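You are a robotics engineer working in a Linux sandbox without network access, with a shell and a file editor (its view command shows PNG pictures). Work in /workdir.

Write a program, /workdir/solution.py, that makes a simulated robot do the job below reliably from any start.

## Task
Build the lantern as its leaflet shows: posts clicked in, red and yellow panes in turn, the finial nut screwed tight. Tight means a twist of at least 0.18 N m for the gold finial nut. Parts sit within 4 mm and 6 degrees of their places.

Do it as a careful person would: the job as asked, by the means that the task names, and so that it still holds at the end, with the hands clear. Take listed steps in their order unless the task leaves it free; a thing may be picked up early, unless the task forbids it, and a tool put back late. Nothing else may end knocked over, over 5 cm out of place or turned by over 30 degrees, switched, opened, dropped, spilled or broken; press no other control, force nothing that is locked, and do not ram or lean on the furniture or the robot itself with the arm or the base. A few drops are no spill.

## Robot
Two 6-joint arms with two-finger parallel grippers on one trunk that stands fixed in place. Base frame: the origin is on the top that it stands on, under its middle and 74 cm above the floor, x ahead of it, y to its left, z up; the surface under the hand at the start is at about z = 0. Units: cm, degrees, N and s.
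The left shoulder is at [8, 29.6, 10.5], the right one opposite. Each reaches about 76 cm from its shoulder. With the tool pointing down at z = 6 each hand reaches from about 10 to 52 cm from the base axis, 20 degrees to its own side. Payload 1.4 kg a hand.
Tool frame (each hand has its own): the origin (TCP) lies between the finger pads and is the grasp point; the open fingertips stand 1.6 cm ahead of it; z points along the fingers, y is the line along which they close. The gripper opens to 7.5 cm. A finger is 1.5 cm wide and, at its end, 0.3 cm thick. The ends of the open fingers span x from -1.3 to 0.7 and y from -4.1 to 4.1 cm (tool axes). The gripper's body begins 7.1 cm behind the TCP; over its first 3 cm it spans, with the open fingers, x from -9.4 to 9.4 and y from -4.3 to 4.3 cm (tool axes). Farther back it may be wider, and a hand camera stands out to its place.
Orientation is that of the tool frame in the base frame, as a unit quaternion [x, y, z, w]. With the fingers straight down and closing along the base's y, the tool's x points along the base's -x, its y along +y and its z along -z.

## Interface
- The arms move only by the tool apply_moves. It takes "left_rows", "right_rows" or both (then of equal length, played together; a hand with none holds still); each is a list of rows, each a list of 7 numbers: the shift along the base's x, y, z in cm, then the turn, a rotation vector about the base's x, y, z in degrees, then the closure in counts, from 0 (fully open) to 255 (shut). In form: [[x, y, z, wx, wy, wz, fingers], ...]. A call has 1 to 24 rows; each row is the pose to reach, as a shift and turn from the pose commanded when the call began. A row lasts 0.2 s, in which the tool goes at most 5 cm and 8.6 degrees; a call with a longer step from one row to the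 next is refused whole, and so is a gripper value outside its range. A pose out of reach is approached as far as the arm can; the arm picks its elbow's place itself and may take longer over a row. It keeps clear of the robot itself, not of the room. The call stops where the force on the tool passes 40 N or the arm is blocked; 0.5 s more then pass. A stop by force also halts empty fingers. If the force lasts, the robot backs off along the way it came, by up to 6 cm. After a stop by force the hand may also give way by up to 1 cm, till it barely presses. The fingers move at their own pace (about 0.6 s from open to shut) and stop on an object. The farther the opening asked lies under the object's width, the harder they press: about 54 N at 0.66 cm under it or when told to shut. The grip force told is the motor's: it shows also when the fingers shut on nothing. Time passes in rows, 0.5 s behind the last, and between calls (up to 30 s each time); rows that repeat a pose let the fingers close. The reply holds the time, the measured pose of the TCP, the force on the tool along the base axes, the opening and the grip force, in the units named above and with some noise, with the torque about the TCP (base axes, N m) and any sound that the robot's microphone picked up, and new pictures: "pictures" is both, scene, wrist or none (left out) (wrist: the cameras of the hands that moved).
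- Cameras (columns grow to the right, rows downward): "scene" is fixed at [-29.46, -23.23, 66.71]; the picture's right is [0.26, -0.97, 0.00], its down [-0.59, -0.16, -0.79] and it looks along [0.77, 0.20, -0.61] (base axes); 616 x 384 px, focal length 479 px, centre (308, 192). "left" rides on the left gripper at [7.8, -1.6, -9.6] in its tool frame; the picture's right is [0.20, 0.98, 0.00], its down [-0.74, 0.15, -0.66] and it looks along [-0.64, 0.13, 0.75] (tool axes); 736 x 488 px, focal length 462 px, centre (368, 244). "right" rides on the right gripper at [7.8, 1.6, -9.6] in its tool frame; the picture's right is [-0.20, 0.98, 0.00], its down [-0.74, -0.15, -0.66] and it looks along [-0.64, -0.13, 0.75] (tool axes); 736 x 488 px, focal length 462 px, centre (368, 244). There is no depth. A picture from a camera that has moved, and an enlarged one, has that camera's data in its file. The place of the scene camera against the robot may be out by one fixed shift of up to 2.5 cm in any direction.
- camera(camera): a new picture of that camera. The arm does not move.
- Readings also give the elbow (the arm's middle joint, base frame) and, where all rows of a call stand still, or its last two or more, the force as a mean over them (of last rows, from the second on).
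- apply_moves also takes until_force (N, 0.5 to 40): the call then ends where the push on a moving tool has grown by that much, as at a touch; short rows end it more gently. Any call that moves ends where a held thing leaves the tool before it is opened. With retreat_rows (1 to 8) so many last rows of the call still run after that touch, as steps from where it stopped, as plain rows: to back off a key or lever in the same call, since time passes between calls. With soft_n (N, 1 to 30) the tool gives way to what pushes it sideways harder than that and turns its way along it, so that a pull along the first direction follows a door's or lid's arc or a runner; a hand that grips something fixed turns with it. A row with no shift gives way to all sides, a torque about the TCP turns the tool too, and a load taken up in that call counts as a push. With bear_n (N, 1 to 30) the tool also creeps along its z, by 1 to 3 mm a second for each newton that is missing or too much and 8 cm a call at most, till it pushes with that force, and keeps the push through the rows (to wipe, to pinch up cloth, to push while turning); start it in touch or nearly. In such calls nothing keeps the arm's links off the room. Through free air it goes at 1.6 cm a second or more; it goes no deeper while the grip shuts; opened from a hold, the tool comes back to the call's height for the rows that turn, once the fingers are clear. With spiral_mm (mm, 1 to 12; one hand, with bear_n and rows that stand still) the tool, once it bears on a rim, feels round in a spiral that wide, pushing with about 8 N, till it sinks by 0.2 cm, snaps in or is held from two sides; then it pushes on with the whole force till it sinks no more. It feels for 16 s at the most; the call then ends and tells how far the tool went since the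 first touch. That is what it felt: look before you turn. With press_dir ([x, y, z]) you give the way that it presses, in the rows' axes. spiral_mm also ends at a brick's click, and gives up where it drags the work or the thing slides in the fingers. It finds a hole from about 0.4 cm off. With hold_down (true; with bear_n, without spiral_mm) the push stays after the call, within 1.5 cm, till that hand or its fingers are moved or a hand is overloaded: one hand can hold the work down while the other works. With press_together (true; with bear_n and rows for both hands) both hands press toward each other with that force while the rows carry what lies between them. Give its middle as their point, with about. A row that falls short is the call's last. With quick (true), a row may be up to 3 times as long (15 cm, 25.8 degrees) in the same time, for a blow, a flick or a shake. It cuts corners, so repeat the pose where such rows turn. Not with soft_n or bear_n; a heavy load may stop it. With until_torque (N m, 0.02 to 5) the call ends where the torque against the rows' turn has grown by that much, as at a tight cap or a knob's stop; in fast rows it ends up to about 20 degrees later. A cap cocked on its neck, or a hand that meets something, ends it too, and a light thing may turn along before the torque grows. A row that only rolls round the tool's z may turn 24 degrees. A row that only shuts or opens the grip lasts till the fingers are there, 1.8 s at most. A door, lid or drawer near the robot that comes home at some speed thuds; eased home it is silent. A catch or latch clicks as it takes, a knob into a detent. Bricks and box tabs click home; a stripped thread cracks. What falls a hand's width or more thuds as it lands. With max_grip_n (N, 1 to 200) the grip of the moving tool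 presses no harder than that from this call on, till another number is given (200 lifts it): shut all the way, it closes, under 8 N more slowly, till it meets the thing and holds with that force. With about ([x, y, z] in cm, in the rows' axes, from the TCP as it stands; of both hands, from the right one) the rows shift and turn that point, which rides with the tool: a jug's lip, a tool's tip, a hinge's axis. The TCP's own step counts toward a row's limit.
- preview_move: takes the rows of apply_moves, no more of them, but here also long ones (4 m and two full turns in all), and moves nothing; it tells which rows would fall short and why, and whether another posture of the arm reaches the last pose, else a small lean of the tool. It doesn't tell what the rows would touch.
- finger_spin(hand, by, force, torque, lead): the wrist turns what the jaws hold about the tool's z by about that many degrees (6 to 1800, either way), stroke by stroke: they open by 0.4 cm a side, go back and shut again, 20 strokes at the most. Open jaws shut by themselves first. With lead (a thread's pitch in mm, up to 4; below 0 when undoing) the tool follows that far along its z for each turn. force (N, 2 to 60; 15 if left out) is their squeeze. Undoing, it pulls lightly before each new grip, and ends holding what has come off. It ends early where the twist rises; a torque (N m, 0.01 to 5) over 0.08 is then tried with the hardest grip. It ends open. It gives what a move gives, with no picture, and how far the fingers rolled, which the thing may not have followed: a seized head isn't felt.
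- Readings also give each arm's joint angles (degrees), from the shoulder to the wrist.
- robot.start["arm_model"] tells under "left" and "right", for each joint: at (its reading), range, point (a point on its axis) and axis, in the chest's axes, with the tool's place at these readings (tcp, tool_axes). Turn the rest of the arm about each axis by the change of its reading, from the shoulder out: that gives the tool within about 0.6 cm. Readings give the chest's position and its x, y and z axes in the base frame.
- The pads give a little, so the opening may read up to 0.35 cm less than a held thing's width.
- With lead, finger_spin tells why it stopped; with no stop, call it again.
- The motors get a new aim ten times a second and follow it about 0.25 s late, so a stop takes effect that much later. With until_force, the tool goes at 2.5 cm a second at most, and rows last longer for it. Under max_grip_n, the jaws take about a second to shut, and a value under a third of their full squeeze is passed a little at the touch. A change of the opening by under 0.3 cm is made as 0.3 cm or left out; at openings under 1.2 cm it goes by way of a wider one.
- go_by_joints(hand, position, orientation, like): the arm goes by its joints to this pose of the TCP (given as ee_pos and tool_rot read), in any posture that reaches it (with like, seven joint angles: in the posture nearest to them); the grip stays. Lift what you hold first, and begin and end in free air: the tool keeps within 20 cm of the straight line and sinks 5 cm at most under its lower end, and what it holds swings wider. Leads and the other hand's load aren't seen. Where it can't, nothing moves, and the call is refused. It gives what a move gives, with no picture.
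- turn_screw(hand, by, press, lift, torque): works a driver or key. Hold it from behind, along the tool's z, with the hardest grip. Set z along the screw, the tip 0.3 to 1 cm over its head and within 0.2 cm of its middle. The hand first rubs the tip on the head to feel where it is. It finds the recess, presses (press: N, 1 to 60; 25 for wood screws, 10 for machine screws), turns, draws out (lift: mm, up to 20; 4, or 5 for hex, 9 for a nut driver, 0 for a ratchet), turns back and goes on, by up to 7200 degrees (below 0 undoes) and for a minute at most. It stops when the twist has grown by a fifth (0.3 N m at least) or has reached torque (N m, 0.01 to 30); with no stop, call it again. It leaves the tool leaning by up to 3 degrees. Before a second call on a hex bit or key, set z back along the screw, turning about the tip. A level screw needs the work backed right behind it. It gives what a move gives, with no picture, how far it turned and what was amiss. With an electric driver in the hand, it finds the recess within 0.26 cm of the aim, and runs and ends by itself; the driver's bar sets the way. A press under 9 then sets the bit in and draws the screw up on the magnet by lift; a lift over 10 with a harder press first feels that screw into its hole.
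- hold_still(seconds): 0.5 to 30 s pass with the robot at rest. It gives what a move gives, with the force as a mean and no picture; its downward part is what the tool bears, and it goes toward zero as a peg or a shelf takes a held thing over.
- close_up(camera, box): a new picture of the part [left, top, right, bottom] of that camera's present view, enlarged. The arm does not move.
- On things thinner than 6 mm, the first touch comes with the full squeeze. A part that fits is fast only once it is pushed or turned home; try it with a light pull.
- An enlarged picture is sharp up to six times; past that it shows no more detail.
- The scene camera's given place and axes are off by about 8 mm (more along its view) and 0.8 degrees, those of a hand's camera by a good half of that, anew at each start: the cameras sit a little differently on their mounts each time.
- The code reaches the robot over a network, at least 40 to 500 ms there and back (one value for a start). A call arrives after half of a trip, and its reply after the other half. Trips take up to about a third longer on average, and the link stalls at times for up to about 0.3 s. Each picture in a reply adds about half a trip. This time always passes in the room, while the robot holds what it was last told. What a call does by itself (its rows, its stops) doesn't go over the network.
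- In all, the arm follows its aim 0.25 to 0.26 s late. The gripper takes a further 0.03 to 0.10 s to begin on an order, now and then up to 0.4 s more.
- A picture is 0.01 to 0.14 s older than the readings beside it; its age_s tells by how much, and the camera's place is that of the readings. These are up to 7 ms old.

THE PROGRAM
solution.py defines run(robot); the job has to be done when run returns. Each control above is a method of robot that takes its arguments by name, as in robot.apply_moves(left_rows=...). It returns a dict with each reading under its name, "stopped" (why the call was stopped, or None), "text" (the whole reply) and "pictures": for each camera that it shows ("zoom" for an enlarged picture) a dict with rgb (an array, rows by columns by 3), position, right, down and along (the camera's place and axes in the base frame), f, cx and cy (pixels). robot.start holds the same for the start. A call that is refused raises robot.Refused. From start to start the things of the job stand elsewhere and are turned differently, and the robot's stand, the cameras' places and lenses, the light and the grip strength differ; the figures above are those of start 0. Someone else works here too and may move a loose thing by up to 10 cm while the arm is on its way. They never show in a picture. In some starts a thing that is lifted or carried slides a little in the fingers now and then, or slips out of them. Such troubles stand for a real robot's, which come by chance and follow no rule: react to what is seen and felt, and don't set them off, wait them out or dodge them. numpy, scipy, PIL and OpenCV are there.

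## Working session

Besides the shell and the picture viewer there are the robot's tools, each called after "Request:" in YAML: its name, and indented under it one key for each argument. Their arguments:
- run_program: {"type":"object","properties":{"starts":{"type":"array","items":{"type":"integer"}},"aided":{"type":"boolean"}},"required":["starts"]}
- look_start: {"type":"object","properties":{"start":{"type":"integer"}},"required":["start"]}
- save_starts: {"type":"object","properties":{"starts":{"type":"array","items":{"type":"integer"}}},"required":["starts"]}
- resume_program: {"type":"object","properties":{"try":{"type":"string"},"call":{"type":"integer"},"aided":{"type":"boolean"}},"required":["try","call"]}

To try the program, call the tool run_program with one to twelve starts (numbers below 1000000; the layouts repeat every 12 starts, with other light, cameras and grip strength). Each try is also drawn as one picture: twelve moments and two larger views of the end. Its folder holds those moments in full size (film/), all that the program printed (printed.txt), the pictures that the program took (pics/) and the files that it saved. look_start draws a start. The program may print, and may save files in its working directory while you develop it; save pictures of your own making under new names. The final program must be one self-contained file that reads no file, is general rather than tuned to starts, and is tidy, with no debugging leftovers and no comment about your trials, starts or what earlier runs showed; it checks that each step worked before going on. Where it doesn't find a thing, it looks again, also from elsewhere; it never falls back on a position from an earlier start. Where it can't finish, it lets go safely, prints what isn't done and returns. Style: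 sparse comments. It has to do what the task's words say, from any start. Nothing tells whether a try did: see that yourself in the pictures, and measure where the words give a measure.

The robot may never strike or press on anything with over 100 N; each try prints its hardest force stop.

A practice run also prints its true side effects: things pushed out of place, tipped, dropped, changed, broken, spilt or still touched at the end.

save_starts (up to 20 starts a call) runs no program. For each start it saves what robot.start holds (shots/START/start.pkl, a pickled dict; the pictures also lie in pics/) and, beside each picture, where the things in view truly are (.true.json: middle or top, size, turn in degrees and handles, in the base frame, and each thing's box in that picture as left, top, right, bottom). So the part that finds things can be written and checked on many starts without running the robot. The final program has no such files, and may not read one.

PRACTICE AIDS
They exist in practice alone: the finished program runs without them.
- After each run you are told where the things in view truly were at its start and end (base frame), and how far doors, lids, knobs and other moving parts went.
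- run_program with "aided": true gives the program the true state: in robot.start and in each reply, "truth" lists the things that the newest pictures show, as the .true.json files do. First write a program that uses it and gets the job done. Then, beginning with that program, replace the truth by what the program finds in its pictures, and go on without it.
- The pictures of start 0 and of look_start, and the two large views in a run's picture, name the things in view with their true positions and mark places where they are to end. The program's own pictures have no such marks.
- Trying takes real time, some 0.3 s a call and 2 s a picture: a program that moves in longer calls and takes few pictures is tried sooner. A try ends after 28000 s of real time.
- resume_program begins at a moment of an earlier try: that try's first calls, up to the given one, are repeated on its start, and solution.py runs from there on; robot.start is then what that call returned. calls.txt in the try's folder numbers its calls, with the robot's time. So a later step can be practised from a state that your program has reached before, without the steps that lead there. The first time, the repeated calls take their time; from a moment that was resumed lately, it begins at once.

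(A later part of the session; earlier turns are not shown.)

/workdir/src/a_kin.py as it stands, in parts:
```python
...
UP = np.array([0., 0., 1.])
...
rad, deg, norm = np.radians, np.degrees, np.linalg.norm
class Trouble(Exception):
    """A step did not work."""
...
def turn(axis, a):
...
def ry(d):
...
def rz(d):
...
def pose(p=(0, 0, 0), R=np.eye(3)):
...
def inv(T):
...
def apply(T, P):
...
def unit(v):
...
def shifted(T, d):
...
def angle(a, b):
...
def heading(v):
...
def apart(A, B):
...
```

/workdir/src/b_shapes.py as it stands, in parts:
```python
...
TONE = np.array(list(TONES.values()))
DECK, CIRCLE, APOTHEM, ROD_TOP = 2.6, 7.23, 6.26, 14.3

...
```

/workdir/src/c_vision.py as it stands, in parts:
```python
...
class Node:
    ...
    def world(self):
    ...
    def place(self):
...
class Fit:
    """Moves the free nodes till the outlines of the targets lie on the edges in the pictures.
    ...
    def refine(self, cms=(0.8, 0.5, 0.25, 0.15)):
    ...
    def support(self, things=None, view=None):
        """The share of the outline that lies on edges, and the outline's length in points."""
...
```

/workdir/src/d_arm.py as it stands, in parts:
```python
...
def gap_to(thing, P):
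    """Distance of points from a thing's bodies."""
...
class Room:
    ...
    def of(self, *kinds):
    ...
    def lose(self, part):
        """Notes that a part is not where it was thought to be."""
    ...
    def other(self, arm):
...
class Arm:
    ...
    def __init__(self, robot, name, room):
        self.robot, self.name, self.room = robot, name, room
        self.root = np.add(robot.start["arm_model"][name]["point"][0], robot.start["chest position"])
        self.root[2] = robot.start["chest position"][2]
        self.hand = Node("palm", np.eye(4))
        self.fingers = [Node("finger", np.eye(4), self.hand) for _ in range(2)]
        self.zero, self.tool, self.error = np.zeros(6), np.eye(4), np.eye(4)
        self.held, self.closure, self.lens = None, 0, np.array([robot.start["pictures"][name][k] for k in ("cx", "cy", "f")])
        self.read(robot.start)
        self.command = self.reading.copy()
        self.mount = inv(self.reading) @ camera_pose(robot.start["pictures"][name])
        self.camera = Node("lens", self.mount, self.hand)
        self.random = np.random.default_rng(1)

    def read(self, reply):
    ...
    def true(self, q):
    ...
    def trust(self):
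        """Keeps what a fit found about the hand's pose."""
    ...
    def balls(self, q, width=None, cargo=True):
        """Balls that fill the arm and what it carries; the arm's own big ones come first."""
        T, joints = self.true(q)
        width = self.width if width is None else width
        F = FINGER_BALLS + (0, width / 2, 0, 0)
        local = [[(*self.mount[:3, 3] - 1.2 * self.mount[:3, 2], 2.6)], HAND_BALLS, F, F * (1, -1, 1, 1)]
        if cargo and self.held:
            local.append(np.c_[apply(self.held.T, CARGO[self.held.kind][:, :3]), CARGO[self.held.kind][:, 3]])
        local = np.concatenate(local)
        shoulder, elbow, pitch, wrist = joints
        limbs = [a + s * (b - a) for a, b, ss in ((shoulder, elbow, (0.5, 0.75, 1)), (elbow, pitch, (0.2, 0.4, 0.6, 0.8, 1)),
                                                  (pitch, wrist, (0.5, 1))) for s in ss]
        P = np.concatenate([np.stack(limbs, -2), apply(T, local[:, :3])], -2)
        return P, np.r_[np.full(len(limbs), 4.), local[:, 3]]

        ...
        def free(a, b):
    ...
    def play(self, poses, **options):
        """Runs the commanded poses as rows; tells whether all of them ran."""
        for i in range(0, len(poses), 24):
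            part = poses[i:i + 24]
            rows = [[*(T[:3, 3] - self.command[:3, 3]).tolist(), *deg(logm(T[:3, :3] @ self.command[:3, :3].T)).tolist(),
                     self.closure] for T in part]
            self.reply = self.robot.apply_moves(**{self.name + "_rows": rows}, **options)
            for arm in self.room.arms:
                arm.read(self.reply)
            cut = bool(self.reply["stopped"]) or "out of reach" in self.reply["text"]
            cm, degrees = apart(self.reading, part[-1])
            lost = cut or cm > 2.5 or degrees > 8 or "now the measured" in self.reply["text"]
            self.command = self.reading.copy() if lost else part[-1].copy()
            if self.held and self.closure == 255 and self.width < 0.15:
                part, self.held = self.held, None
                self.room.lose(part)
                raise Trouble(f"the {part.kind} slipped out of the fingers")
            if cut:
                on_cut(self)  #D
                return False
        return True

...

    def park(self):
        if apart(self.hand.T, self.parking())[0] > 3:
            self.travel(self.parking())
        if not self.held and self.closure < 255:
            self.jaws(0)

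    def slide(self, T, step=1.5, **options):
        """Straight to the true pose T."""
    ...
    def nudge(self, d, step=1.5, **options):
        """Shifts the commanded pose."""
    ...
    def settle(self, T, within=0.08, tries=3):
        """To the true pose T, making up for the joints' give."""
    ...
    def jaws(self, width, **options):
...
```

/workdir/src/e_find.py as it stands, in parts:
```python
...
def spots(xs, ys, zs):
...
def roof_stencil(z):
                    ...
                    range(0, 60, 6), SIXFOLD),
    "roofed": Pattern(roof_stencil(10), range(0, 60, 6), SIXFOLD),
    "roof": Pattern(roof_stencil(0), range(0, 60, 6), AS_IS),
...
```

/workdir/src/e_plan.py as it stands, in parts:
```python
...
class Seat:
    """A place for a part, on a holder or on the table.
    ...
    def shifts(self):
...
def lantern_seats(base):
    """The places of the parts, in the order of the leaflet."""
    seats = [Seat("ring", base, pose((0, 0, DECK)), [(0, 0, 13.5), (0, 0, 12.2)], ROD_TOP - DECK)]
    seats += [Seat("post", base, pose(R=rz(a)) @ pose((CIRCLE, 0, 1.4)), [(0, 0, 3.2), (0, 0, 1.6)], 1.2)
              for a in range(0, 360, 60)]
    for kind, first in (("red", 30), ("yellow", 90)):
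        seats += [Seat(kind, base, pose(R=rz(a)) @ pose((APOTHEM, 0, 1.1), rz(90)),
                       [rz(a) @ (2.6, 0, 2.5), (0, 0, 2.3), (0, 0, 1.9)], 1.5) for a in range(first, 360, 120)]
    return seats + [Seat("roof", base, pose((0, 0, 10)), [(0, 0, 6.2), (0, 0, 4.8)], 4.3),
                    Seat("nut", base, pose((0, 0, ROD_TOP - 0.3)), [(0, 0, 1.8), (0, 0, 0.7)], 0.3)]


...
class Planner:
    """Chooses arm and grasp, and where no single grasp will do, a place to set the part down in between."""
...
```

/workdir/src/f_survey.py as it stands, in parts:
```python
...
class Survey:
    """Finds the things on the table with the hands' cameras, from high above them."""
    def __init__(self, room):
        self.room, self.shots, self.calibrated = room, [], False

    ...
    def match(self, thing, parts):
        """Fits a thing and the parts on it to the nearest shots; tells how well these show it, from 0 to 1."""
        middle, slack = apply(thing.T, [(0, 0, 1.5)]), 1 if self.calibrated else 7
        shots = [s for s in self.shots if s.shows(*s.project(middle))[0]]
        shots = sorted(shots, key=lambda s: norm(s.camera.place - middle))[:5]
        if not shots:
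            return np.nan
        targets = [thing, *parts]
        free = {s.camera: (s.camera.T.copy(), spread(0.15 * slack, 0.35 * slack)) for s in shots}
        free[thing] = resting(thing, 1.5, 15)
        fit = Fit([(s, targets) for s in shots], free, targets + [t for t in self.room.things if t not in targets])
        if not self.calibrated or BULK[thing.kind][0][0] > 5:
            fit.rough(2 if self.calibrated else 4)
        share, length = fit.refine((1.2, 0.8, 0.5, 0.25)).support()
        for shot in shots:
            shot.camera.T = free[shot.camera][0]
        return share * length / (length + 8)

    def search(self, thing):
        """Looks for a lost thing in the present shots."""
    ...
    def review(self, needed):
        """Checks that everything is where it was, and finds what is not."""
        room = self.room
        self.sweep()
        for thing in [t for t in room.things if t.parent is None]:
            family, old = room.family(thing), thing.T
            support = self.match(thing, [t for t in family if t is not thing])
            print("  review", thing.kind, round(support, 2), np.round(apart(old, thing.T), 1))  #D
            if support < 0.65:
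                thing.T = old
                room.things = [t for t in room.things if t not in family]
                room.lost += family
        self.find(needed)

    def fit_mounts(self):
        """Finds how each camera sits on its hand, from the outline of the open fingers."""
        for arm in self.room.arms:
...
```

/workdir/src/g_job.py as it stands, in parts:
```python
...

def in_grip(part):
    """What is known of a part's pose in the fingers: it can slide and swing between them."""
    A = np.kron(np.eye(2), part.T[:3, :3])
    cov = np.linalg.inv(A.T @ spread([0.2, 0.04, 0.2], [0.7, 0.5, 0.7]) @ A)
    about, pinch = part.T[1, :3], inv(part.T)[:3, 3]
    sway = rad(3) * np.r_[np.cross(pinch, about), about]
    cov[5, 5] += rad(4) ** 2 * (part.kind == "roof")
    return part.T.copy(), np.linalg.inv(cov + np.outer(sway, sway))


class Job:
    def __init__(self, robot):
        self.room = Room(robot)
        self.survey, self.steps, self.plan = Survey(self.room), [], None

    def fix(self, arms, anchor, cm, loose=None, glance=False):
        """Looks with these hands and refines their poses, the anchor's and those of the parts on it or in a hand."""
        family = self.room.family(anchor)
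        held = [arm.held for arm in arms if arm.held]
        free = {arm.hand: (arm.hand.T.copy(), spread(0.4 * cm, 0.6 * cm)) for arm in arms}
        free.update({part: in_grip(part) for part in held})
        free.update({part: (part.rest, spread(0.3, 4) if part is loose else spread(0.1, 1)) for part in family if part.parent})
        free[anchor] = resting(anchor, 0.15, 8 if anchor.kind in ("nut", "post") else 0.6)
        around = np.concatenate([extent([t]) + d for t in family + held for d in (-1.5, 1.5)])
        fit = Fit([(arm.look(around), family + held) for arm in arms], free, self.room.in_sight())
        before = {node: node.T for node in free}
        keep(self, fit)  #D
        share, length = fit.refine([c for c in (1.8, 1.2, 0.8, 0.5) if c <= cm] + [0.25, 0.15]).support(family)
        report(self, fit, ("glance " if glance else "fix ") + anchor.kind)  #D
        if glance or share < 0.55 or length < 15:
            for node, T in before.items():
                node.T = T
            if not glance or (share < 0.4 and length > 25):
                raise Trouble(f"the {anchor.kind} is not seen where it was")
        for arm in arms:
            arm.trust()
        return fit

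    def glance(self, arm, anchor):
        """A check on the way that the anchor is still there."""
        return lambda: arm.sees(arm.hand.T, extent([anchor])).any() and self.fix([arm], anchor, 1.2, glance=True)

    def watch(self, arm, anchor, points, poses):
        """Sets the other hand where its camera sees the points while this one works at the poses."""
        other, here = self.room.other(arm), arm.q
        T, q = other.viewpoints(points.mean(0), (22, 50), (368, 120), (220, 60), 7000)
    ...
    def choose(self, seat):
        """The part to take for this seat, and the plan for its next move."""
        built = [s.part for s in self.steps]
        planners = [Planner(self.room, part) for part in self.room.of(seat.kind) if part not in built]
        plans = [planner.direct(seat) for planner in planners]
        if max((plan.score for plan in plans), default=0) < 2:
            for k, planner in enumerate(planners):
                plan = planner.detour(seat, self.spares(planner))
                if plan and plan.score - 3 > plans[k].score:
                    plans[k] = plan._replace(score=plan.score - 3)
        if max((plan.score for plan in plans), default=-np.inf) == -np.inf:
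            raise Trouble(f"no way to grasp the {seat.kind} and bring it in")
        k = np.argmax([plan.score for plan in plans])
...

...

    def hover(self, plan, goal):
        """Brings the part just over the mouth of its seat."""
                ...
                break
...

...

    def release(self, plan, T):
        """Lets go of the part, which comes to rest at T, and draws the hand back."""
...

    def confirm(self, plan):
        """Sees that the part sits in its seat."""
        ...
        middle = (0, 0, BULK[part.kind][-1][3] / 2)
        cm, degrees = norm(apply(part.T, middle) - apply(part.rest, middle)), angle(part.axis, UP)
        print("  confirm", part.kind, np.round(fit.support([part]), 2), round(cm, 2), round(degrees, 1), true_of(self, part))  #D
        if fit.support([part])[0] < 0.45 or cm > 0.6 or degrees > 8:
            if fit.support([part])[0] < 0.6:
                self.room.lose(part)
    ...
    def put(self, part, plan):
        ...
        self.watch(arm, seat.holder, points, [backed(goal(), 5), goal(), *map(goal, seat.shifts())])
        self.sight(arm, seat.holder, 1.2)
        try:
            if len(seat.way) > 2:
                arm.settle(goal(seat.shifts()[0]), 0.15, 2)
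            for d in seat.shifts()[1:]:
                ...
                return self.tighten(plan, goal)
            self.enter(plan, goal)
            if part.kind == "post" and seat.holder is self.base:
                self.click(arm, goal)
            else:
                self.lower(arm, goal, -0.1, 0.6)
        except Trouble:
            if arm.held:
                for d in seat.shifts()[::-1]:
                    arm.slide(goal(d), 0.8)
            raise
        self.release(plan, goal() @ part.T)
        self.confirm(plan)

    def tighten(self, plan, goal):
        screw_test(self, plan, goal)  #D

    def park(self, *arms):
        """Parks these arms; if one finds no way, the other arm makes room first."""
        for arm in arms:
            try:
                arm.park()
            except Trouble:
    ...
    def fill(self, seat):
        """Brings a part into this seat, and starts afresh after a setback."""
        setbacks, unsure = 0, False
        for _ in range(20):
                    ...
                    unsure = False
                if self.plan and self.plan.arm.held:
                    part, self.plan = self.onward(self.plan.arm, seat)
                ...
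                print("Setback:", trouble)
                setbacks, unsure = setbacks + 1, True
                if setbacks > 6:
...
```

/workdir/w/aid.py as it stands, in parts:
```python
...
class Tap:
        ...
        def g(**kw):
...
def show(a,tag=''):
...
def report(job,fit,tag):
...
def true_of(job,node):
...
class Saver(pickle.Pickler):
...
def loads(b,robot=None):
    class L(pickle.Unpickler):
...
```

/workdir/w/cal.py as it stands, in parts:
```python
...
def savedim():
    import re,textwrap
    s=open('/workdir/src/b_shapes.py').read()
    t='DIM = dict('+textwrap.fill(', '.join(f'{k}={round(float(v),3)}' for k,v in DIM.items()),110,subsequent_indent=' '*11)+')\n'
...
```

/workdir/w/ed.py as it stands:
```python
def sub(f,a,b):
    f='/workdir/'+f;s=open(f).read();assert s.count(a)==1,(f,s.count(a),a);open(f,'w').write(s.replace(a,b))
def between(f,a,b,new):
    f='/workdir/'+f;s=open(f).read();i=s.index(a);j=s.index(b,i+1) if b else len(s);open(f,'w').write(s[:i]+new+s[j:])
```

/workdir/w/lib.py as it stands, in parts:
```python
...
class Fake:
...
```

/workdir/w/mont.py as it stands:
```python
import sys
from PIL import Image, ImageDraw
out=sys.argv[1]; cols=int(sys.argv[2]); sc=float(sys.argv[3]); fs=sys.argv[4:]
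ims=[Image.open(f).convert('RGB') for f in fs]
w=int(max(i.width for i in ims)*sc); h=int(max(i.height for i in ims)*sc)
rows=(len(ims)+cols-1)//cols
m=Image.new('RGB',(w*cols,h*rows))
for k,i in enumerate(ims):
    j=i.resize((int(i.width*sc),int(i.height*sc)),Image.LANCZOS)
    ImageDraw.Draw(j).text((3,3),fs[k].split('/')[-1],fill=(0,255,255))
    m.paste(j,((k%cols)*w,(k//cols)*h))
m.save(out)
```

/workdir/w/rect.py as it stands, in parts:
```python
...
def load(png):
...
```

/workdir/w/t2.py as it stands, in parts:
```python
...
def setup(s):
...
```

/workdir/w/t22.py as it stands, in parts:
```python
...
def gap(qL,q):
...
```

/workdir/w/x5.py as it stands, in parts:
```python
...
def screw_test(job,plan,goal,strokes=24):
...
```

```bash
cd /workdir && cat >> w/t22.py <<'E'
for qL,Q,t in D:
    m=re.search(r'\(row (\d+): ([^;)]*); ([^;]*)',t)
    if m and 'other arm' in m[2]:
        n=int(m[1])-1;g=gap(qL,Q[n])
        if g[0]>2:
            P,r=R.balls(Q[n][None]);S,s=L.balls(qL[None]);T=L.true(qL)[0];TR=R.true(Q[n])[0]
            print(np.round(g,1),deg(qL).round(),deg(Q[n]).round(),n,m[3],'R ball in L tool',apply(inv(T),P[0][g[1]]).round(),'L ball in R tool',apply(inv(TR),S[0][g[2]]).round(),round(gap(qL,Q[min(n+1,23)])[0],1))
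E
python3 w/t22.py | tail -21
```

```text
   11.    11.    13.    15.    11.  ]]
[-4.97 -3.41 -2.57 -1.83]
[ 6.1 40.   9. ] [-68.  12.  77.  57.   9. -13.] [ 52. -29.  71.  70.  -2.  -3.] 10 short by 1.2 cm and 3.0 degrees R ball in L tool [-14.  -4. -15.] L ball in R tool [2. 8. 8.] 6.2
[ 3.5 10.  20. ] [-68.  12.  77.  57.   9. -13.] [ 46.  12.  62.  34. -16.  15.] 13 short by 0.8 cm and 1.0 degrees R ball in L tool [ -5.  13. -10.] L ball in R tool [ 12.  -2. -17.] 3.7
[ 5.2 40.   9. ] [-72.  13.  79.  45. -13.  12.] [ 40. -33.  81.  61.  16. -22.] 11 short by 1.4 cm and 4.0 degrees R ball in L tool [-12.   5. -15.] L ball in R tool [1. 9. 5.] 5.0
[ 2.7 10.   9. ] [-72.  13.  79.  45. -13.  12.] [43.  6. 74. 37. 26. 15.] 12 short by 0.5 cm and 1.0 degrees R ball in L tool [  2.   7. -15.] L ball in R tool [  9.   8. -17.] 3.4
[ 3.3 10.  25. ] [-72.  13.  79.  45. -13.  12.] [ 44.  -3.  83.  34.  -9. -14.] 10 short by 0.6 cm and 1.0 degrees R ball in L tool [-3. 13. -8.] L ball in R tool [ 10.   7. -16.] 4.1
[ 5.1  5.  13. ] [-72.  13.  79.  45. -13.  12.] [ 40.  -0.  85.  17. -30. -33.] 14 short by 0.5 cm and 1.0 degrees R ball in L tool [-18.   1. -11.] L ball in R tool [  8.   6. -29.] 4.5
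[  2.3  43.  103. ] [-69.  15.  70.  71.  10. -24.] [ 38. -27.  92.  63.  -5.  39.] 7 short by 0.4 cm and 1.0 degrees R ball in L tool [-12.  -1.  -6.] L ball in R tool [4. 2. 1.] 1.2
[ 2.4 15.   9. ] [-69.  15.  70.  71.  10. -24.] [ 48.  -3.  81.  34.  12. -74.] 18 short by 1.8 cm and 5.0 degrees R ball in L tool [ -7.   8. -16.] L ball in R tool [-11.   9. -14.] 2.0
[ 2.8  4.  11. ] [-69.  15.  70.  71.  10. -24.] [ 40.  17.  79.  39. -26. -25.] 13 short by 0.4 cm and 1.0 degrees R ball in L tool [-15.  -8. -12.] L ball in R tool [  9.   6. -28.] 1.4
[6.2 7.  8. ] [-69.  15.  70.  71.  10. -24.] [41.  3. 83. 11. -1. 72.] 16 short by 1.2 cm and 3.0 degrees R ball in L tool [-19.  -1. -18.] L ball in R tool [  9.   0. -24.] 5.2
[ 3.8 30.  15. ] [-69.  15.  70.  71.  10. -24.] [ 43.   8.  77.  35.  22. -39.] 12 short by 2.7 cm and 6.0 degrees R ball in L tool [-9. 12. -8.] L ball in R tool [  1.   9. -13.] 3.3
[ 2.3  4.  11. ] [-69.  15.  70.  71.  10. -24.] [ 42.  23.  64.  43. -19. -71.] 18 short by 1.9 cm and 4.0 degrees R ball in L tool [-15.  -6. -12.] L ball in R tool [  0.  17. -29.] 1.4
[ 2.2 34.  15. ] [-73.  19.  70.  54.  -6.   7.] [ 33.  -4. 101.  48. -26.  62.] 13 short by 1.8 cm and 3.0 degrees R ball in L tool [-10.  11. -12.] L ball in R tool [  0.  -6. -20.] 1.9
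[4.9 6.  9. ] [-73.  19.  70.  54.  -6.   7.] [ 41.   2.  79.  32.  -1. -38.] 14 short by 1.4 cm and 3.0 degrees R ball in L tool [-17.   4. -18.] L ball in R tool [ -2.  14. -23.] 3.9
[ 4.  3. 11.] [-73.  19.  70.  54.  -6.   7.] [ 39.   9.  74.  25.  25. -18.] 14 short by 0.4 cm and 1.0 degrees R ball in L tool [-18.  -5.  -9.] L ball in R tool [  9.  17. -31.] 3.0
[ 3.3 40.  15. ] [-73.  19.  70.  54.  -6.   7.] [ 32. -29.  81.  69.  15. -25.] 6 short by 0.7 cm and 3.0 degrees R ball in L tool [-11.   7. -12.] L ball in R tool [5. 3. 3.] 4.4
[4. 5. 9.] [-73.  19.  70.  54.  -6.   7.] [ 43.  10.  68.  58. -28. -35.] 11 short by 0.5 cm and 1.0 degrees R ball in L tool [-16.   2. -17.] L ball in R tool [  1.  12. -23.] 2.6
[ 2.7  3.  13. ] [-73.  19.  70.  54.  -6.   7.] [ 31.  20.  61.  44. -30.  41.] 14 short by 0.7 cm and 1.0 degrees R ball in L tool [-16.   1.  -9.] L ball in R tool [ 10. -15. -31.] 1.7
[ 5.3 34.   8. ] [-73.  19.  70.  54.  -6.   7.] [ 40.  -4.  85.  25. -24. -59.] 14 short by 1.0 cm and 2.0 degrees R ball in L tool [-14.   9. -21.] L ball in R tool [ -9.  10. -26.] 4.6
```

```bash
cd /workdir && cat > w/t23.py <<'E'
exec(open('w/lib.py').read())
d=pickle.load(open('shots/16/start.pkl','rb'));r=Fake(d)
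job=loads(open('runs/019_start16/s0111.pkl','rb').read(),r);L,R=job.room.arms;L.width=R.width=0.
good,bad=pickle.load(open('/tmp/gb.pkl','rb'))
def frames(a,q):
    T,J=a.true(q);q=q+a.zero;p=q[:,1]+q[:,2]-np.pi/2+q[:,3]
    return {'l4':pose(J[3],turn(2,q[:,0])@turn(1,p)),'tool':T,'fore':pose(J[2],turn(2,q[:,0])@turn(1,p-q[:,3]))}
def prep(S):
    qL,qR=np.array([s[0] for s in S]),np.array([s[1] for s in S])
    return frames(L,qL),frames(R,qR),L.balls(qL),R.balls(qR)
def base(D):
    (P,r),(Q,s)=D[2:];return np.array([(norm(p[:,None]-q,axis=-1)-r[:,None]-s).min() for p,q in zip(P,Q)])
def extra(D,f,c):
    a,b=apply(D[0][f],[c])[:,0],apply(D[1][f],[c])[:,0];(P,r),(Q,s)=D[2:]
    return np.minimum((norm(a[:,None]-Q,axis=-1)-s).min(1),(norm(b[:,None]-P,axis=-1)-r).min(1)),norm(a-b,axis=1)
B,G=prep(bad),prep(good);gb,gg=base(B),base(G);k=gg<12;G=prep([g for g,x in zip(good,k) if x]);gg=gg[k]
res=[]
for f in('l4','tool','fore'):
    for c in spots(np.arange(-12,13,3),np.arange(-6,7,3),np.arange(-12,13,3)):
        if f=='tool': c=c+(0,0,-12)
        eb,eg=extra(B,f,c),extra(G,f,c)
        for rr in(2,3,4,5,6):
            b=np.min([gb,eb[0]-rr,eb[1]-2*rr],0);g=np.min([gg,eg[0]-rr,eg[1]-2*rr],0)
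            res.append((np.clip(b+1,0,9).sum()+np.clip(-2-g,0,9).sum(),f,c,rr,np.percentile(b,[50,90,100]),np.percentile(g,[0,1,5])))
for x in sorted(res,key=lambda x:x[0])[:8]: print(x)
E
python3 w/t23.py
```

```text
(235.96173010186726, 'l4', array([0., 0., 6.]), 5, array([-2.4 , -0.82,  0.55]), array([-4.97, -3.46, -2.65]))
(237.15711984085237, 'l4', array([0., 0., 9.]), 3, array([-2.27, -0.54,  0.96]), array([-4.97, -3.48, -2.65]))
(242.4352359266538, 'l4', array([3., 0., 9.]), 2, array([-2.35, -0.43,  2.39]), array([-4.97, -3.46, -2.64]))
(243.6668260150283, 'fore', array([12.,  0., -3.]), 3, array([-2.4 , -0.38,  1.32]), array([-4.97, -3.48, -2.65]))
(244.55630515511413, 'l4', array([0., 3., 9.]), 2, array([-2.13, -0.37,  2.45]), array([-4.97, -3.46, -2.64]))
(247.19631503779797, 'l4', array([ 3., -3.,  9.]), 2, array([-1.99, -0.2 ,  2.2 ]), array([-4.97, -3.46, -2.64]))
(249.4188023322173, 'l4', array([0., 0., 6.]), 4, array([-2.  , -0.07,  0.99]), array([-4.97, -3.46, -2.64]))
(250.3096262008172, 'l4', array([0., 0., 9.]), 2, array([-1.91, -0.09,  1.21]), array([-4.97, -3.46, -2.64]))
```

```bash
cd /workdir && cp -r src w/src_bak5 && python3 - <<'E'
exec(open('w/ed.py').read())
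A='src/d_arm.py'
sub(A,'''                                                  (pitch, wrist, (0.5, 1))) for s in ss]
''','''                                                  (pitch, wrist, (0.5, 1))) for s in ss]
        limbs.append(wrist + 6.5 * unit(np.cross(wrist - pitch, np.cross(UP, shoulder - self.root))))
''')
sub(A,'''        self.random = np.random.default_rng(1)
''','''        self.random, self.clicked = np.random.default_rng(1), False
''')
sub(A,'''            cut = bool(self.reply["stopped"])''','''            self.clicked |= any(word in self.reply["text"] for word in ("snap", "click"))
            cut = bool(self.reply["stopped"])''')
P='src/e_plan.py'
sub(P,'''Seat("roof", base, pose((0, 0, 10)), [(0, 0, 6.2), (0, 0, 4.8)], 4.3),''','''Seat("roof", base, pose((0, 0, ROOF_SEAT)), [(0, 0, 6.2), (0, 0, 4.6)], 3.65),''')
sub('src/b_shapes.py','DECK, CIRCLE, APOTHEM, ROD_TOP = 2.6, 7.23, 6.26, 14.3','DECK, CIRCLE, APOTHEM, ROOF_SEAT, NUT_SEAT, ROD_TOP = 2.6, 7.23, 6.26, 9.9, 13.5, 14.3')
sub('src/e_find.py','roof_stencil(10)','roof_stencil(ROOF_SEAT)')
S='src/f_survey.py'
sub(S,'''        if not shots:
            return np.nan
''','''        self.absent = []
        if not shots:
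            return np.nan
''')
sub(S,'''            shot.camera.T = free[shot.camera][0]
''','''            shot.camera.T = free[shot.camera][0]
        self.absent = [part for part in parts if fit.support([part])[0] < 0.3 and fit.support([part])[1] > 25]
''')
sub(S,'''self.room, self.shots, self.calibrated = room, [], False''','''self.room, self.shots, self.absent, self.calibrated = room, [], [], False''')
sub(S,'''                room.lost += family
''','''                room.lost += family
            else:
                for part in self.absent:
                    room.lose(part)
''')
J='src/g_job.py'
sub(J,'''self.survey, self.steps, self.plan = Survey(self.room), [], None
''','''self.survey, self.steps, self.plan, self.unsure = Survey(self.room), [], None, False
''')
between(J,'''        share, length = fit.refine([c for''','''    def glance(''','''        fit.refine([c for c in (1.8, 1.2, 0.8, 0.5) if c <= cm] + [0.25, 0.15])
        for part in held:
            if fit.support([part])[0] < 0.6 and not glance:
                report(self, fit, "before slid")  #D
                trace_slide(fit, part)
        report(self, fit, ("glance " if glance else "fix ") + anchor.kind)  #D
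        share, length = fit.support(family)
        wrong = any(s < 0.45 and n > 25 for s, n in (fit.support(family, view) for view, _ in fit.looks))
        if glance or wrong or share < 0.55 or length < 15:
            for node, T in before.items():
                node.T = T
            if wrong or not glance:
                raise Trouble(f"the {anchor.kind} is not seen where it was")
        for arm in arms:
            arm.trust()
        return fit

''')
sub(J,'''class Job:
''','''def trace_slide(fit, part):
    """Fits anew a part that has slid or swung far in the fingers."""
    start, tried = fit.free[part][0], []
    for T in (pose(R=ry(sway)) @ start @ pose((0, 0, slide)) for sway in (0, -9, 9, -18, 18) for slide in (0, -0.8, 0.8, 1.6)):
        part.T = T
        share, length = Fit([(view, [part]) for view, _ in fit.looks], {part: in_grip(part)}, fit.things).refine((0.5, 0.25)).support()
        tried.append((share * length / (length + 8), part.T))
    part.T = max(tried, key=lambda trial: trial[0])[1]
    fit.free[part] = in_grip(part)
    fit.refine((0.5, 0.25, 0.15))


class Job:
''')
sub(J,'''        planners = [Planner(self.room, part) for part in self.room.of(seat.kind) if part not in built]
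''','''        parts = [part for part in self.room.of(seat.kind) if part not in built]
        planners = [Planner(self.room, part) for part in [part for part in parts if part.parent is self.base] or parts]
''')
between(J,'''    def hover(''','''    def release(''','''    def hover(self, plan, goal, aside=(0, 0)):
        """Brings the part just over the mouth of its seat, or a little aside of it."""
        arm, over = plan.arm, plan.seat.shifts()[-1]
        for _ in range(4):
            arm.settle(goal(over), 0.1, 2)
            before = arm.hand.place - goal(over)[:3, 3]
            self.sight(arm, plan.seat.holder, 0.5)
            print("  miss", np.round(apart(arm.hand.T, goal(over)), 2), true_of(self, arm.held), true_of(self, plan.seat.holder))  #D
            if norm(arm.hand.place - goal(over)[:3, 3] - before) < 0.25 and apart(arm.hand.T, goal(over))[1] < 2:
                break
        sight = rz(heading(arm.hand.place - self.room.other(arm).camera.place))
        arm.hand.T = shifted(arm.hand.T, -sight[:, :2] @ aside)
        arm.trust()
        arm.settle(goal(over), 0.06, 3)

    def lower(self, arm, goal, z, step=0.4, **options):
        """Lowers the part to z over its seat; tells whether it followed."""
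        lag, force = arm.reading[2, 3] - arm.command[2, 3], arm.force[2]
        ran = arm.nudge(goal((0, 0, z))[:3, 3] - arm.hand.place, step, **options)
        show(arm, f"lower {z:.1f} at {(arm.hand.T - goal())[:3, 3].round(2)}")  #D
        return ran and (arm.reading[2, 3] - arm.command[2, 3] - lag < 0.3 or arm.force[2] - force < 4)

    def enter(self, plan, goal):
        """Lowers the part into its seat. After a miss it aims aside, first along the watching camera's sight."""
        arm, seat = plan.arm, plan.seat
        arm.clicked = False
        for aside in ASIDE:
            self.hover(plan, goal, aside)
            if self.lower(arm, goal, max(seat.mouth - 0.8, 0), 0.3):
                self.lower(arm, goal, -0.05, 0.5, until_force=18)
                if (arm.hand.T - goal())[2, 3] < 0.5:
                    return
            arm.slide(goal(seat.shifts()[-1]), 0.5)
        raise Trouble(f"the {seat.kind} does not go in")

    def press(self, arm, T, most):
        """Presses straight down over the pose T till a click is heard, and eases off."""
        for _ in range(16):
            if arm.clicked or arm.force[2] > most or arm.hand.place[2] < T[2, 3] - 0.5:
                break
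            arm.settle(pose((*T[:2, 3], arm.hand.place[2] - 0.3), T[:3, :3]), 0, 1)
            show(arm, f"press at {(arm.hand.T - T)[:3, 3].round(2)} {apart(arm.hand.T, T)[1]:.1f}")  #D
            if arm.reply["stopped"]:
                break
        arm.slide(arm.hand.T, 0.5)

    def thumb(self, arm, post):
        """Presses a post home with the shut fingertips."""
        tip = apply(pose(R=arm.hand.T[:3, :3]), [(-0.4, 0, 1.4), (0.65, 0, 1.4)])
        goal = lambda z: pose(apply(post.world(), (0, 0, 9 + z)) - tip[np.argmin(tip[:, 2])], arm.hand.T[:3, :3])
        back = arm.hand.T
        arm.jaws(0, max_grip_n=200)
        arm.slide(goal(1))
        arm.settle(goal(0.6), 0.08)
        self.press(arm, goal(0), 36)
        arm.slide(goal(1), 0.5)
        arm.slide(back)

''')
sub(J,'''

def in_grip(part):''','''ASIDE = [(0, 0), (0.18, 0), (-0.18, 0), (0, 0.15), (0, -0.15)]


def in_grip(part):''')
sub(J,'''        cm, degrees = norm(apply(part.T, middle) - apply(part.rest, middle)), angle(part.axis, UP)
''','''        cm, degrees = norm(apply(part.T, middle) - apply(part.rest, middle)), angle(part.axis, UP)
        if part.kind == "roof":
            degrees = 2 * apart(part.T, part.rest)[1]
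''')
between(J,'''            self.enter(plan, goal)
            if part.kind''','''    def park(''','''            self.enter(plan, goal)
            if clicks:
                self.press(arm, goal(), IN_GRIP_PUSH)
        except Trouble:
            if arm.held:
                for d in seat.shifts()[::-1]:
                    arm.slide(goal(d), 0.8)
            raise
        self.release(plan, goal() @ part.T)
        self.confirm(plan)
        for _ in range(2):
            if clicks and not arm.clicked:
                self.thumb(arm, part)
                self.confirm(plan)
        if clicks and not arm.clicked:
            print("A post was pressed hard, but no click was heard.")

    def tighten(self, plan, goal):
        screw_test(self, plan, goal)  #D

''')
sub(J,'''        self.sight(arm, seat.holder, 1.2)
        try:
''','''        self.sight(arm, seat.holder, 1.2)
        clicks = part.kind == "post" and seat.holder is self.base
        try:
''')
sub(J,'ASIDE = [','IN_GRIP_PUSH = 26\nASIDE = [')
between(J,'''        setbacks, unsure = 0, False''','''                if self.plan and self.plan.arm.held''','''        setbacks = 0
        for _ in range(20):
            try:
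                if self.unsure:
                    self.park(*self.room.arms)
                    self.survey.review(["base", seat.kind])
                    self.unsure = False
''')
sub(J,'setbacks, unsure = setbacks + 1, True','setbacks, self.unsure = setbacks + 1, True')
E
python3 w/t2.py 0 1 2 3 4 5 6 7 8 9 10 11
```

```text
0 15s riR10/25 poR13/15 poR13/10 poR13/10 poR13/10 poR12/10 poL10/45 reL11/30 reR6/35 ~reR2/65 reR10/40 yeL10/40 yeR7/55 yeL9/45 roR11/35 ~nuR7/34(7s) nuR10/20
1 20s riL8/40 poL13/15 poL13/10 poL12/25 poL8/30 poR11/40 poL12/20 reR11/10 reR9/20 ~reR10/25 reR11/10 yeR11/10 yeR9/25 ~yeR7/30 yeR10/10 roR12/20 ~nuL2/31(8s) ~nuL3/34(5s) nuL10/25
2 22s riR9/30 poL12/30 poL13/15 poL13/10 poL13/10 poL12/15 poL10/25 reR11/10 reR11/10 reR10/20 yeR11/10 yeR9/25 yeR5/30 roR12/20 ~nuR3/16(10s) ~nuR8/34(6s) nuR10/20
3 13s riL9/25 poL12/30 poL12/30 poL12/20 poL13/15 poL13/10 poL13/15 reR11/10 reR9/25 ~reR10/20 reR12/10 yeR11/10 yeR10/25 ~yeR7/30 yeR10/10 roR12/20 nut:NONE
4 15s ~riL7/35 riR9/35 poL13/10 poL13/10 poR12/25 poR11/35 poL12/25 poL13/15 reR12/20 reR10/10 reR6/15 yeR11/15 yeR11/30 ~yeR7/30 yeR10/30 roR12/20 ~nuR8/34(6s) nuR10/20
5 15s riR9/25 poR12/30 poR11/35 poL13/20 poL13/15 poL12/25 poR10/45 reR11/20 reR11/10 ~reR8/20 reR9/5 yeR9/10 yeR11/30 ~yeR7/30 yeR11/10 roR12/20 ~nuL4/39(8s) nuR10/20
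6 11s riR8/30 poL12/20 poL13/15 poL13/15 poR12/25 poR10/40 post:NONE reR10/20 reR11/10 reR11/15 yeR11/10 yeR5/20 yeR10/35 roR12/20 ~nuR6/34(6s) nuR10/20
7 13s riL8/50 poR12/30 poR11/30 poL12/25 poL13/15 poL13/15 poL12/30 reR12/10 reR6/10 ~reR10/30 reR12/10 yeR10/20 yeR11/10 ~yeR7/30 yeR10/10 roR12/20 ~nuL3/29(6s) nuR10/20
8 24s riL8/40 poL13/10 poL13/10 poL12/25 poL11/30 poL12/30 poL13/15 reR11/20 reR8/5 reR10/10 yeR9/15 yeR9/20 yeR6/25 roR12/20 ~nuL-5/34(11s) ~nuR3/39(7s) nuL10/25
9 13s riR9/25 poL12/25 poL12/30 poL12/20 poL13/15 poL13/10 poL13/10 reR10/10 reR11/20 reR11/10 yeR12/10 yeR7/25 yeR7/30 roR12/20 ~nuR8/34(7s) nuR10/20
10 12s riL8/40 poL13/10 poL13/10 poL12/20 poR11/35 poL12/30 poL13/15 reR11/10 reR7/15 ~reR10/25 reR11/10 yeR10/10 yeR10/25 ~yeR7/30 yeR10/10 roR12/20 ~nuL1/34(5s) nuR10/20
11 22s ~riL6/0 riR8/50 poR13/15 poR13/15 poR13/15 poR13/10 poR12/25 poR12/25 reL11/35 reR7/30 reR3/60 yeL9/45 yeR8/45 yeR5/45 roR12/30 ~nuR5/11(8s) ~nuR8/34(5s) nuR10/20
```

```bash
cd /workdir && python3 - <<'E'
exec(open('w/ed.py').read())
J='src/g_job.py'
sub(J,'''    def hover(self, plan, goal, aside=(0, 0)):
        """Brings the part just over the mouth of its seat, or a little aside of it."""''','''    def hover(self, plan, goal, aside=(0, 0)):
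        """Brings the part just over the mouth of its seat, or a little aside of it; gives the goal so shifted."""''')
sub(J,'''        sight = rz(heading(arm.hand.place - self.room.other(arm).camera.place))
        arm.hand.T = shifted(arm.hand.T, -sight[:, :2] @ aside)
        arm.trust()
        arm.settle(goal(over), 0.06, 3)
''','''        aside = rz(heading(arm.hand.place - self.room.other(arm).camera.place))[:, :2] @ aside
        arm.settle(goal(over + aside), 0.06, 3)
        return lambda d=(0, 0, 0): goal(aside + d)
''')
sub(J,'''            self.hover(plan, goal, aside)
            if self.lower(arm, goal, max(seat.mouth - 0.8, 0), 0.3):
                self.lower(arm, goal, -0.05, 0.5, until_force=18)
                if (arm.hand.T - goal())[2, 3] < 0.5:
                    return
''','''            aimed = self.hover(plan, goal, aside)
            if self.lower(arm, aimed, max(seat.mouth - 0.8, 0), 0.3):
                self.lower(arm, aimed, -0.05, 0.5, until_force=18)
                if (arm.hand.T - goal())[2, 3] < 0.5:
                    return aimed()
''')
sub(J,'''            self.enter(plan, goal)
            if clicks:
                self.press(arm, goal(), IN_GRIP_PUSH)
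''','''            home = self.enter(plan, goal)
            if clicks:
                self.press(arm, home, IN_GRIP_PUSH)
''')
E
cat > w/t24.py <<'E'
import sys;A=sys.argv[1:];sys.argv=sys.argv[:1]
exec(open('w/t2.py').read())
for s in map(int,A):
    job=setup(s);room=job.room
    print(s,[(t.kind,t.place[:2].round(),round(heading(t.T[:3,0]))) for t in room.things if t.parent is None])
    im=np.full((1000,1000,3),255,np.uint8);px=lambda P:np.round(np.c_[500-P[:,1]*8,850-P[:,0]*8]).astype(np.int32)
    G=spots(np.arange(-15,100,.25),np.arange(-60,60,.25),0)
    for f,c in((room.high_fence,(255,235,235)),(room.low_fence,(225,255,225))):
        for p in px(G[(G[:,:2]@f[:,:2].T+f[:,2]).max(1)<0]): cv2.circle(im,tuple(p),1,c,-1)
    for t in room.things+room.fixed:
        for p in px(G[gap_to(t,G+(0,0,t.place[2]+.5))<0]): cv2.circle(im,tuple(p),1,(200,100,100) if t.parent is None else (0,0,0),-1)
    cv2.putText(im,str(s),(20,60),0,2,(0,0,0),3);Image.fromarray(im[250:]).save(f'/tmp/l{s}.png')
E
python3 w/t24.py 3 6 8 10 && python3 w/mont.py /tmp/m.png 2 0.7 /tmp/l3.png /tmp/l6.png /tmp/l8.png /tmp/l10.png
```

```text
3 [('base', array([27., -8.]), -124), ('ring', array([51.,  6.]), 27), ('roof', array([ 53., -11.]), -90), ('nut', array([47., 14.]), -170), ('post rack', array([31., 21.]), -85), ('pane rack', array([ 42., -31.]), -93)]
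6 [('base', array([ 24., -13.]), 23), ('ring', array([ 52., -32.]), -72), ('roof', array([ 47., -13.]), -94), ('nut', array([55., 11.]), 67), ('post rack', array([23., 17.]), -99), ('pane rack', array([ 33., -37.]), -89)]
8 [('base', array([ 16., -10.]), 90), ('ring', array([10.,  3.]), -1), ('roof', array([40., -6.]), 174), ('nut', array([47., 13.]), 164), ('post rack', array([34., 20.]), -78), ('pane rack', array([ 30., -33.]), -82)]
10 [('base', array([ 23., -10.]), 79), ('ring', array([57., 16.]), 59), ('roof', array([51., -9.]), -85), ('nut', array([36., -9.]), -79), ('post rack', array([28., 18.]), -115), ('pane rack', array([ 43., -32.]), -96)]
```

View /tmp/m.png

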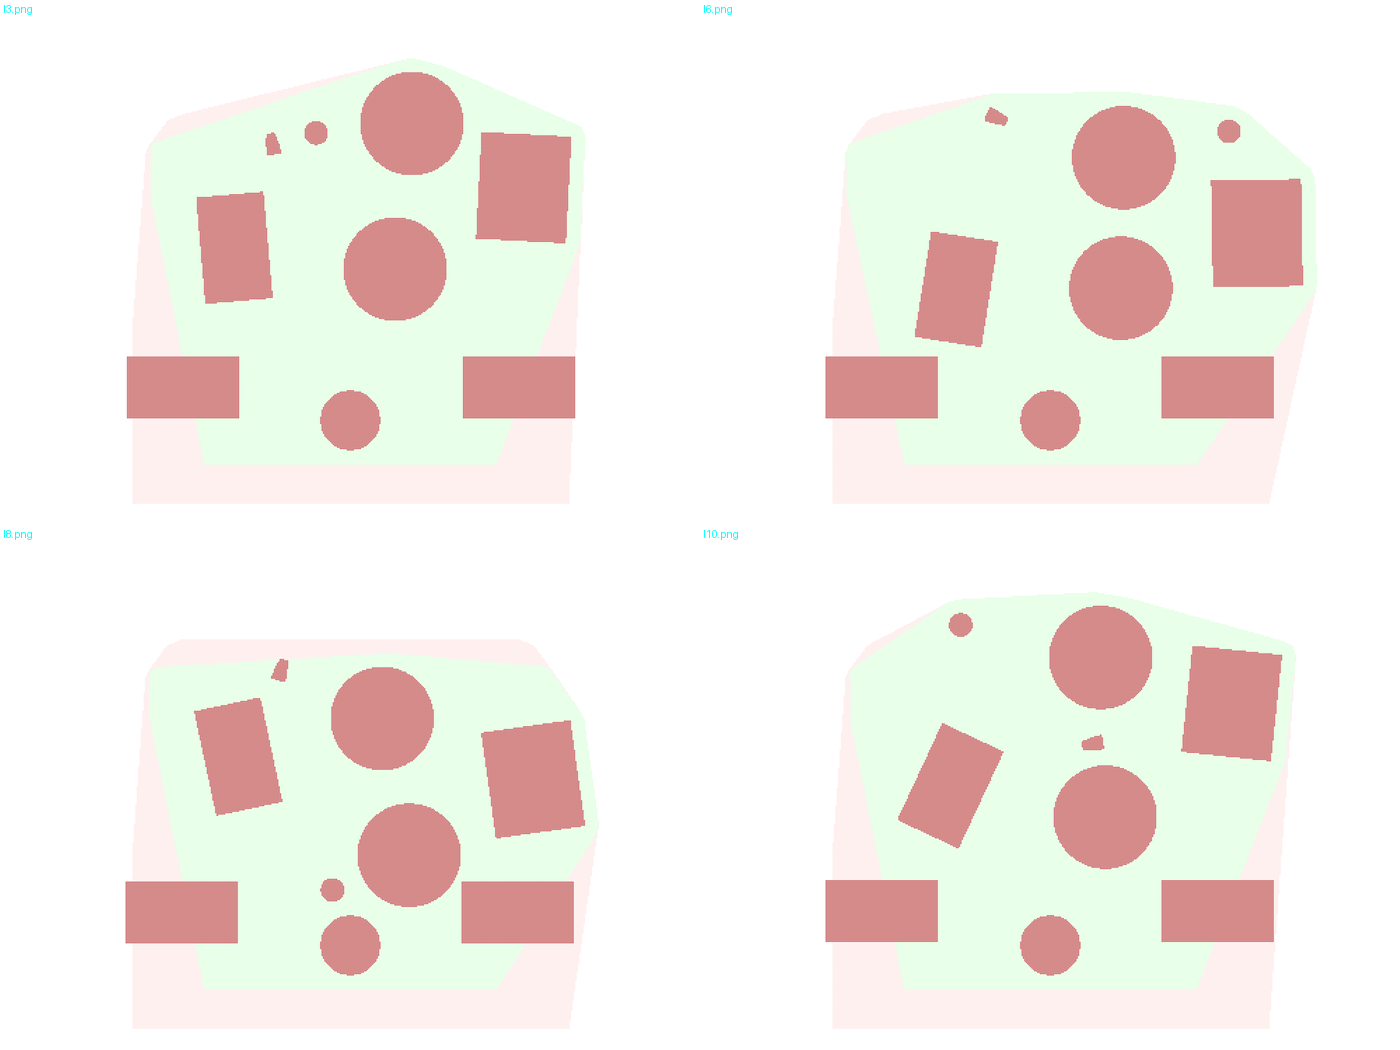

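```bash
cd /workdir && python3 w/mont.py /tmp/m.png 3 0.85 $(for i in 0 1 2 3 4 5 6 7 8 9 10 11; do echo shots/$i/pics/000_scene.png; done)
```

```text
(no output)
```

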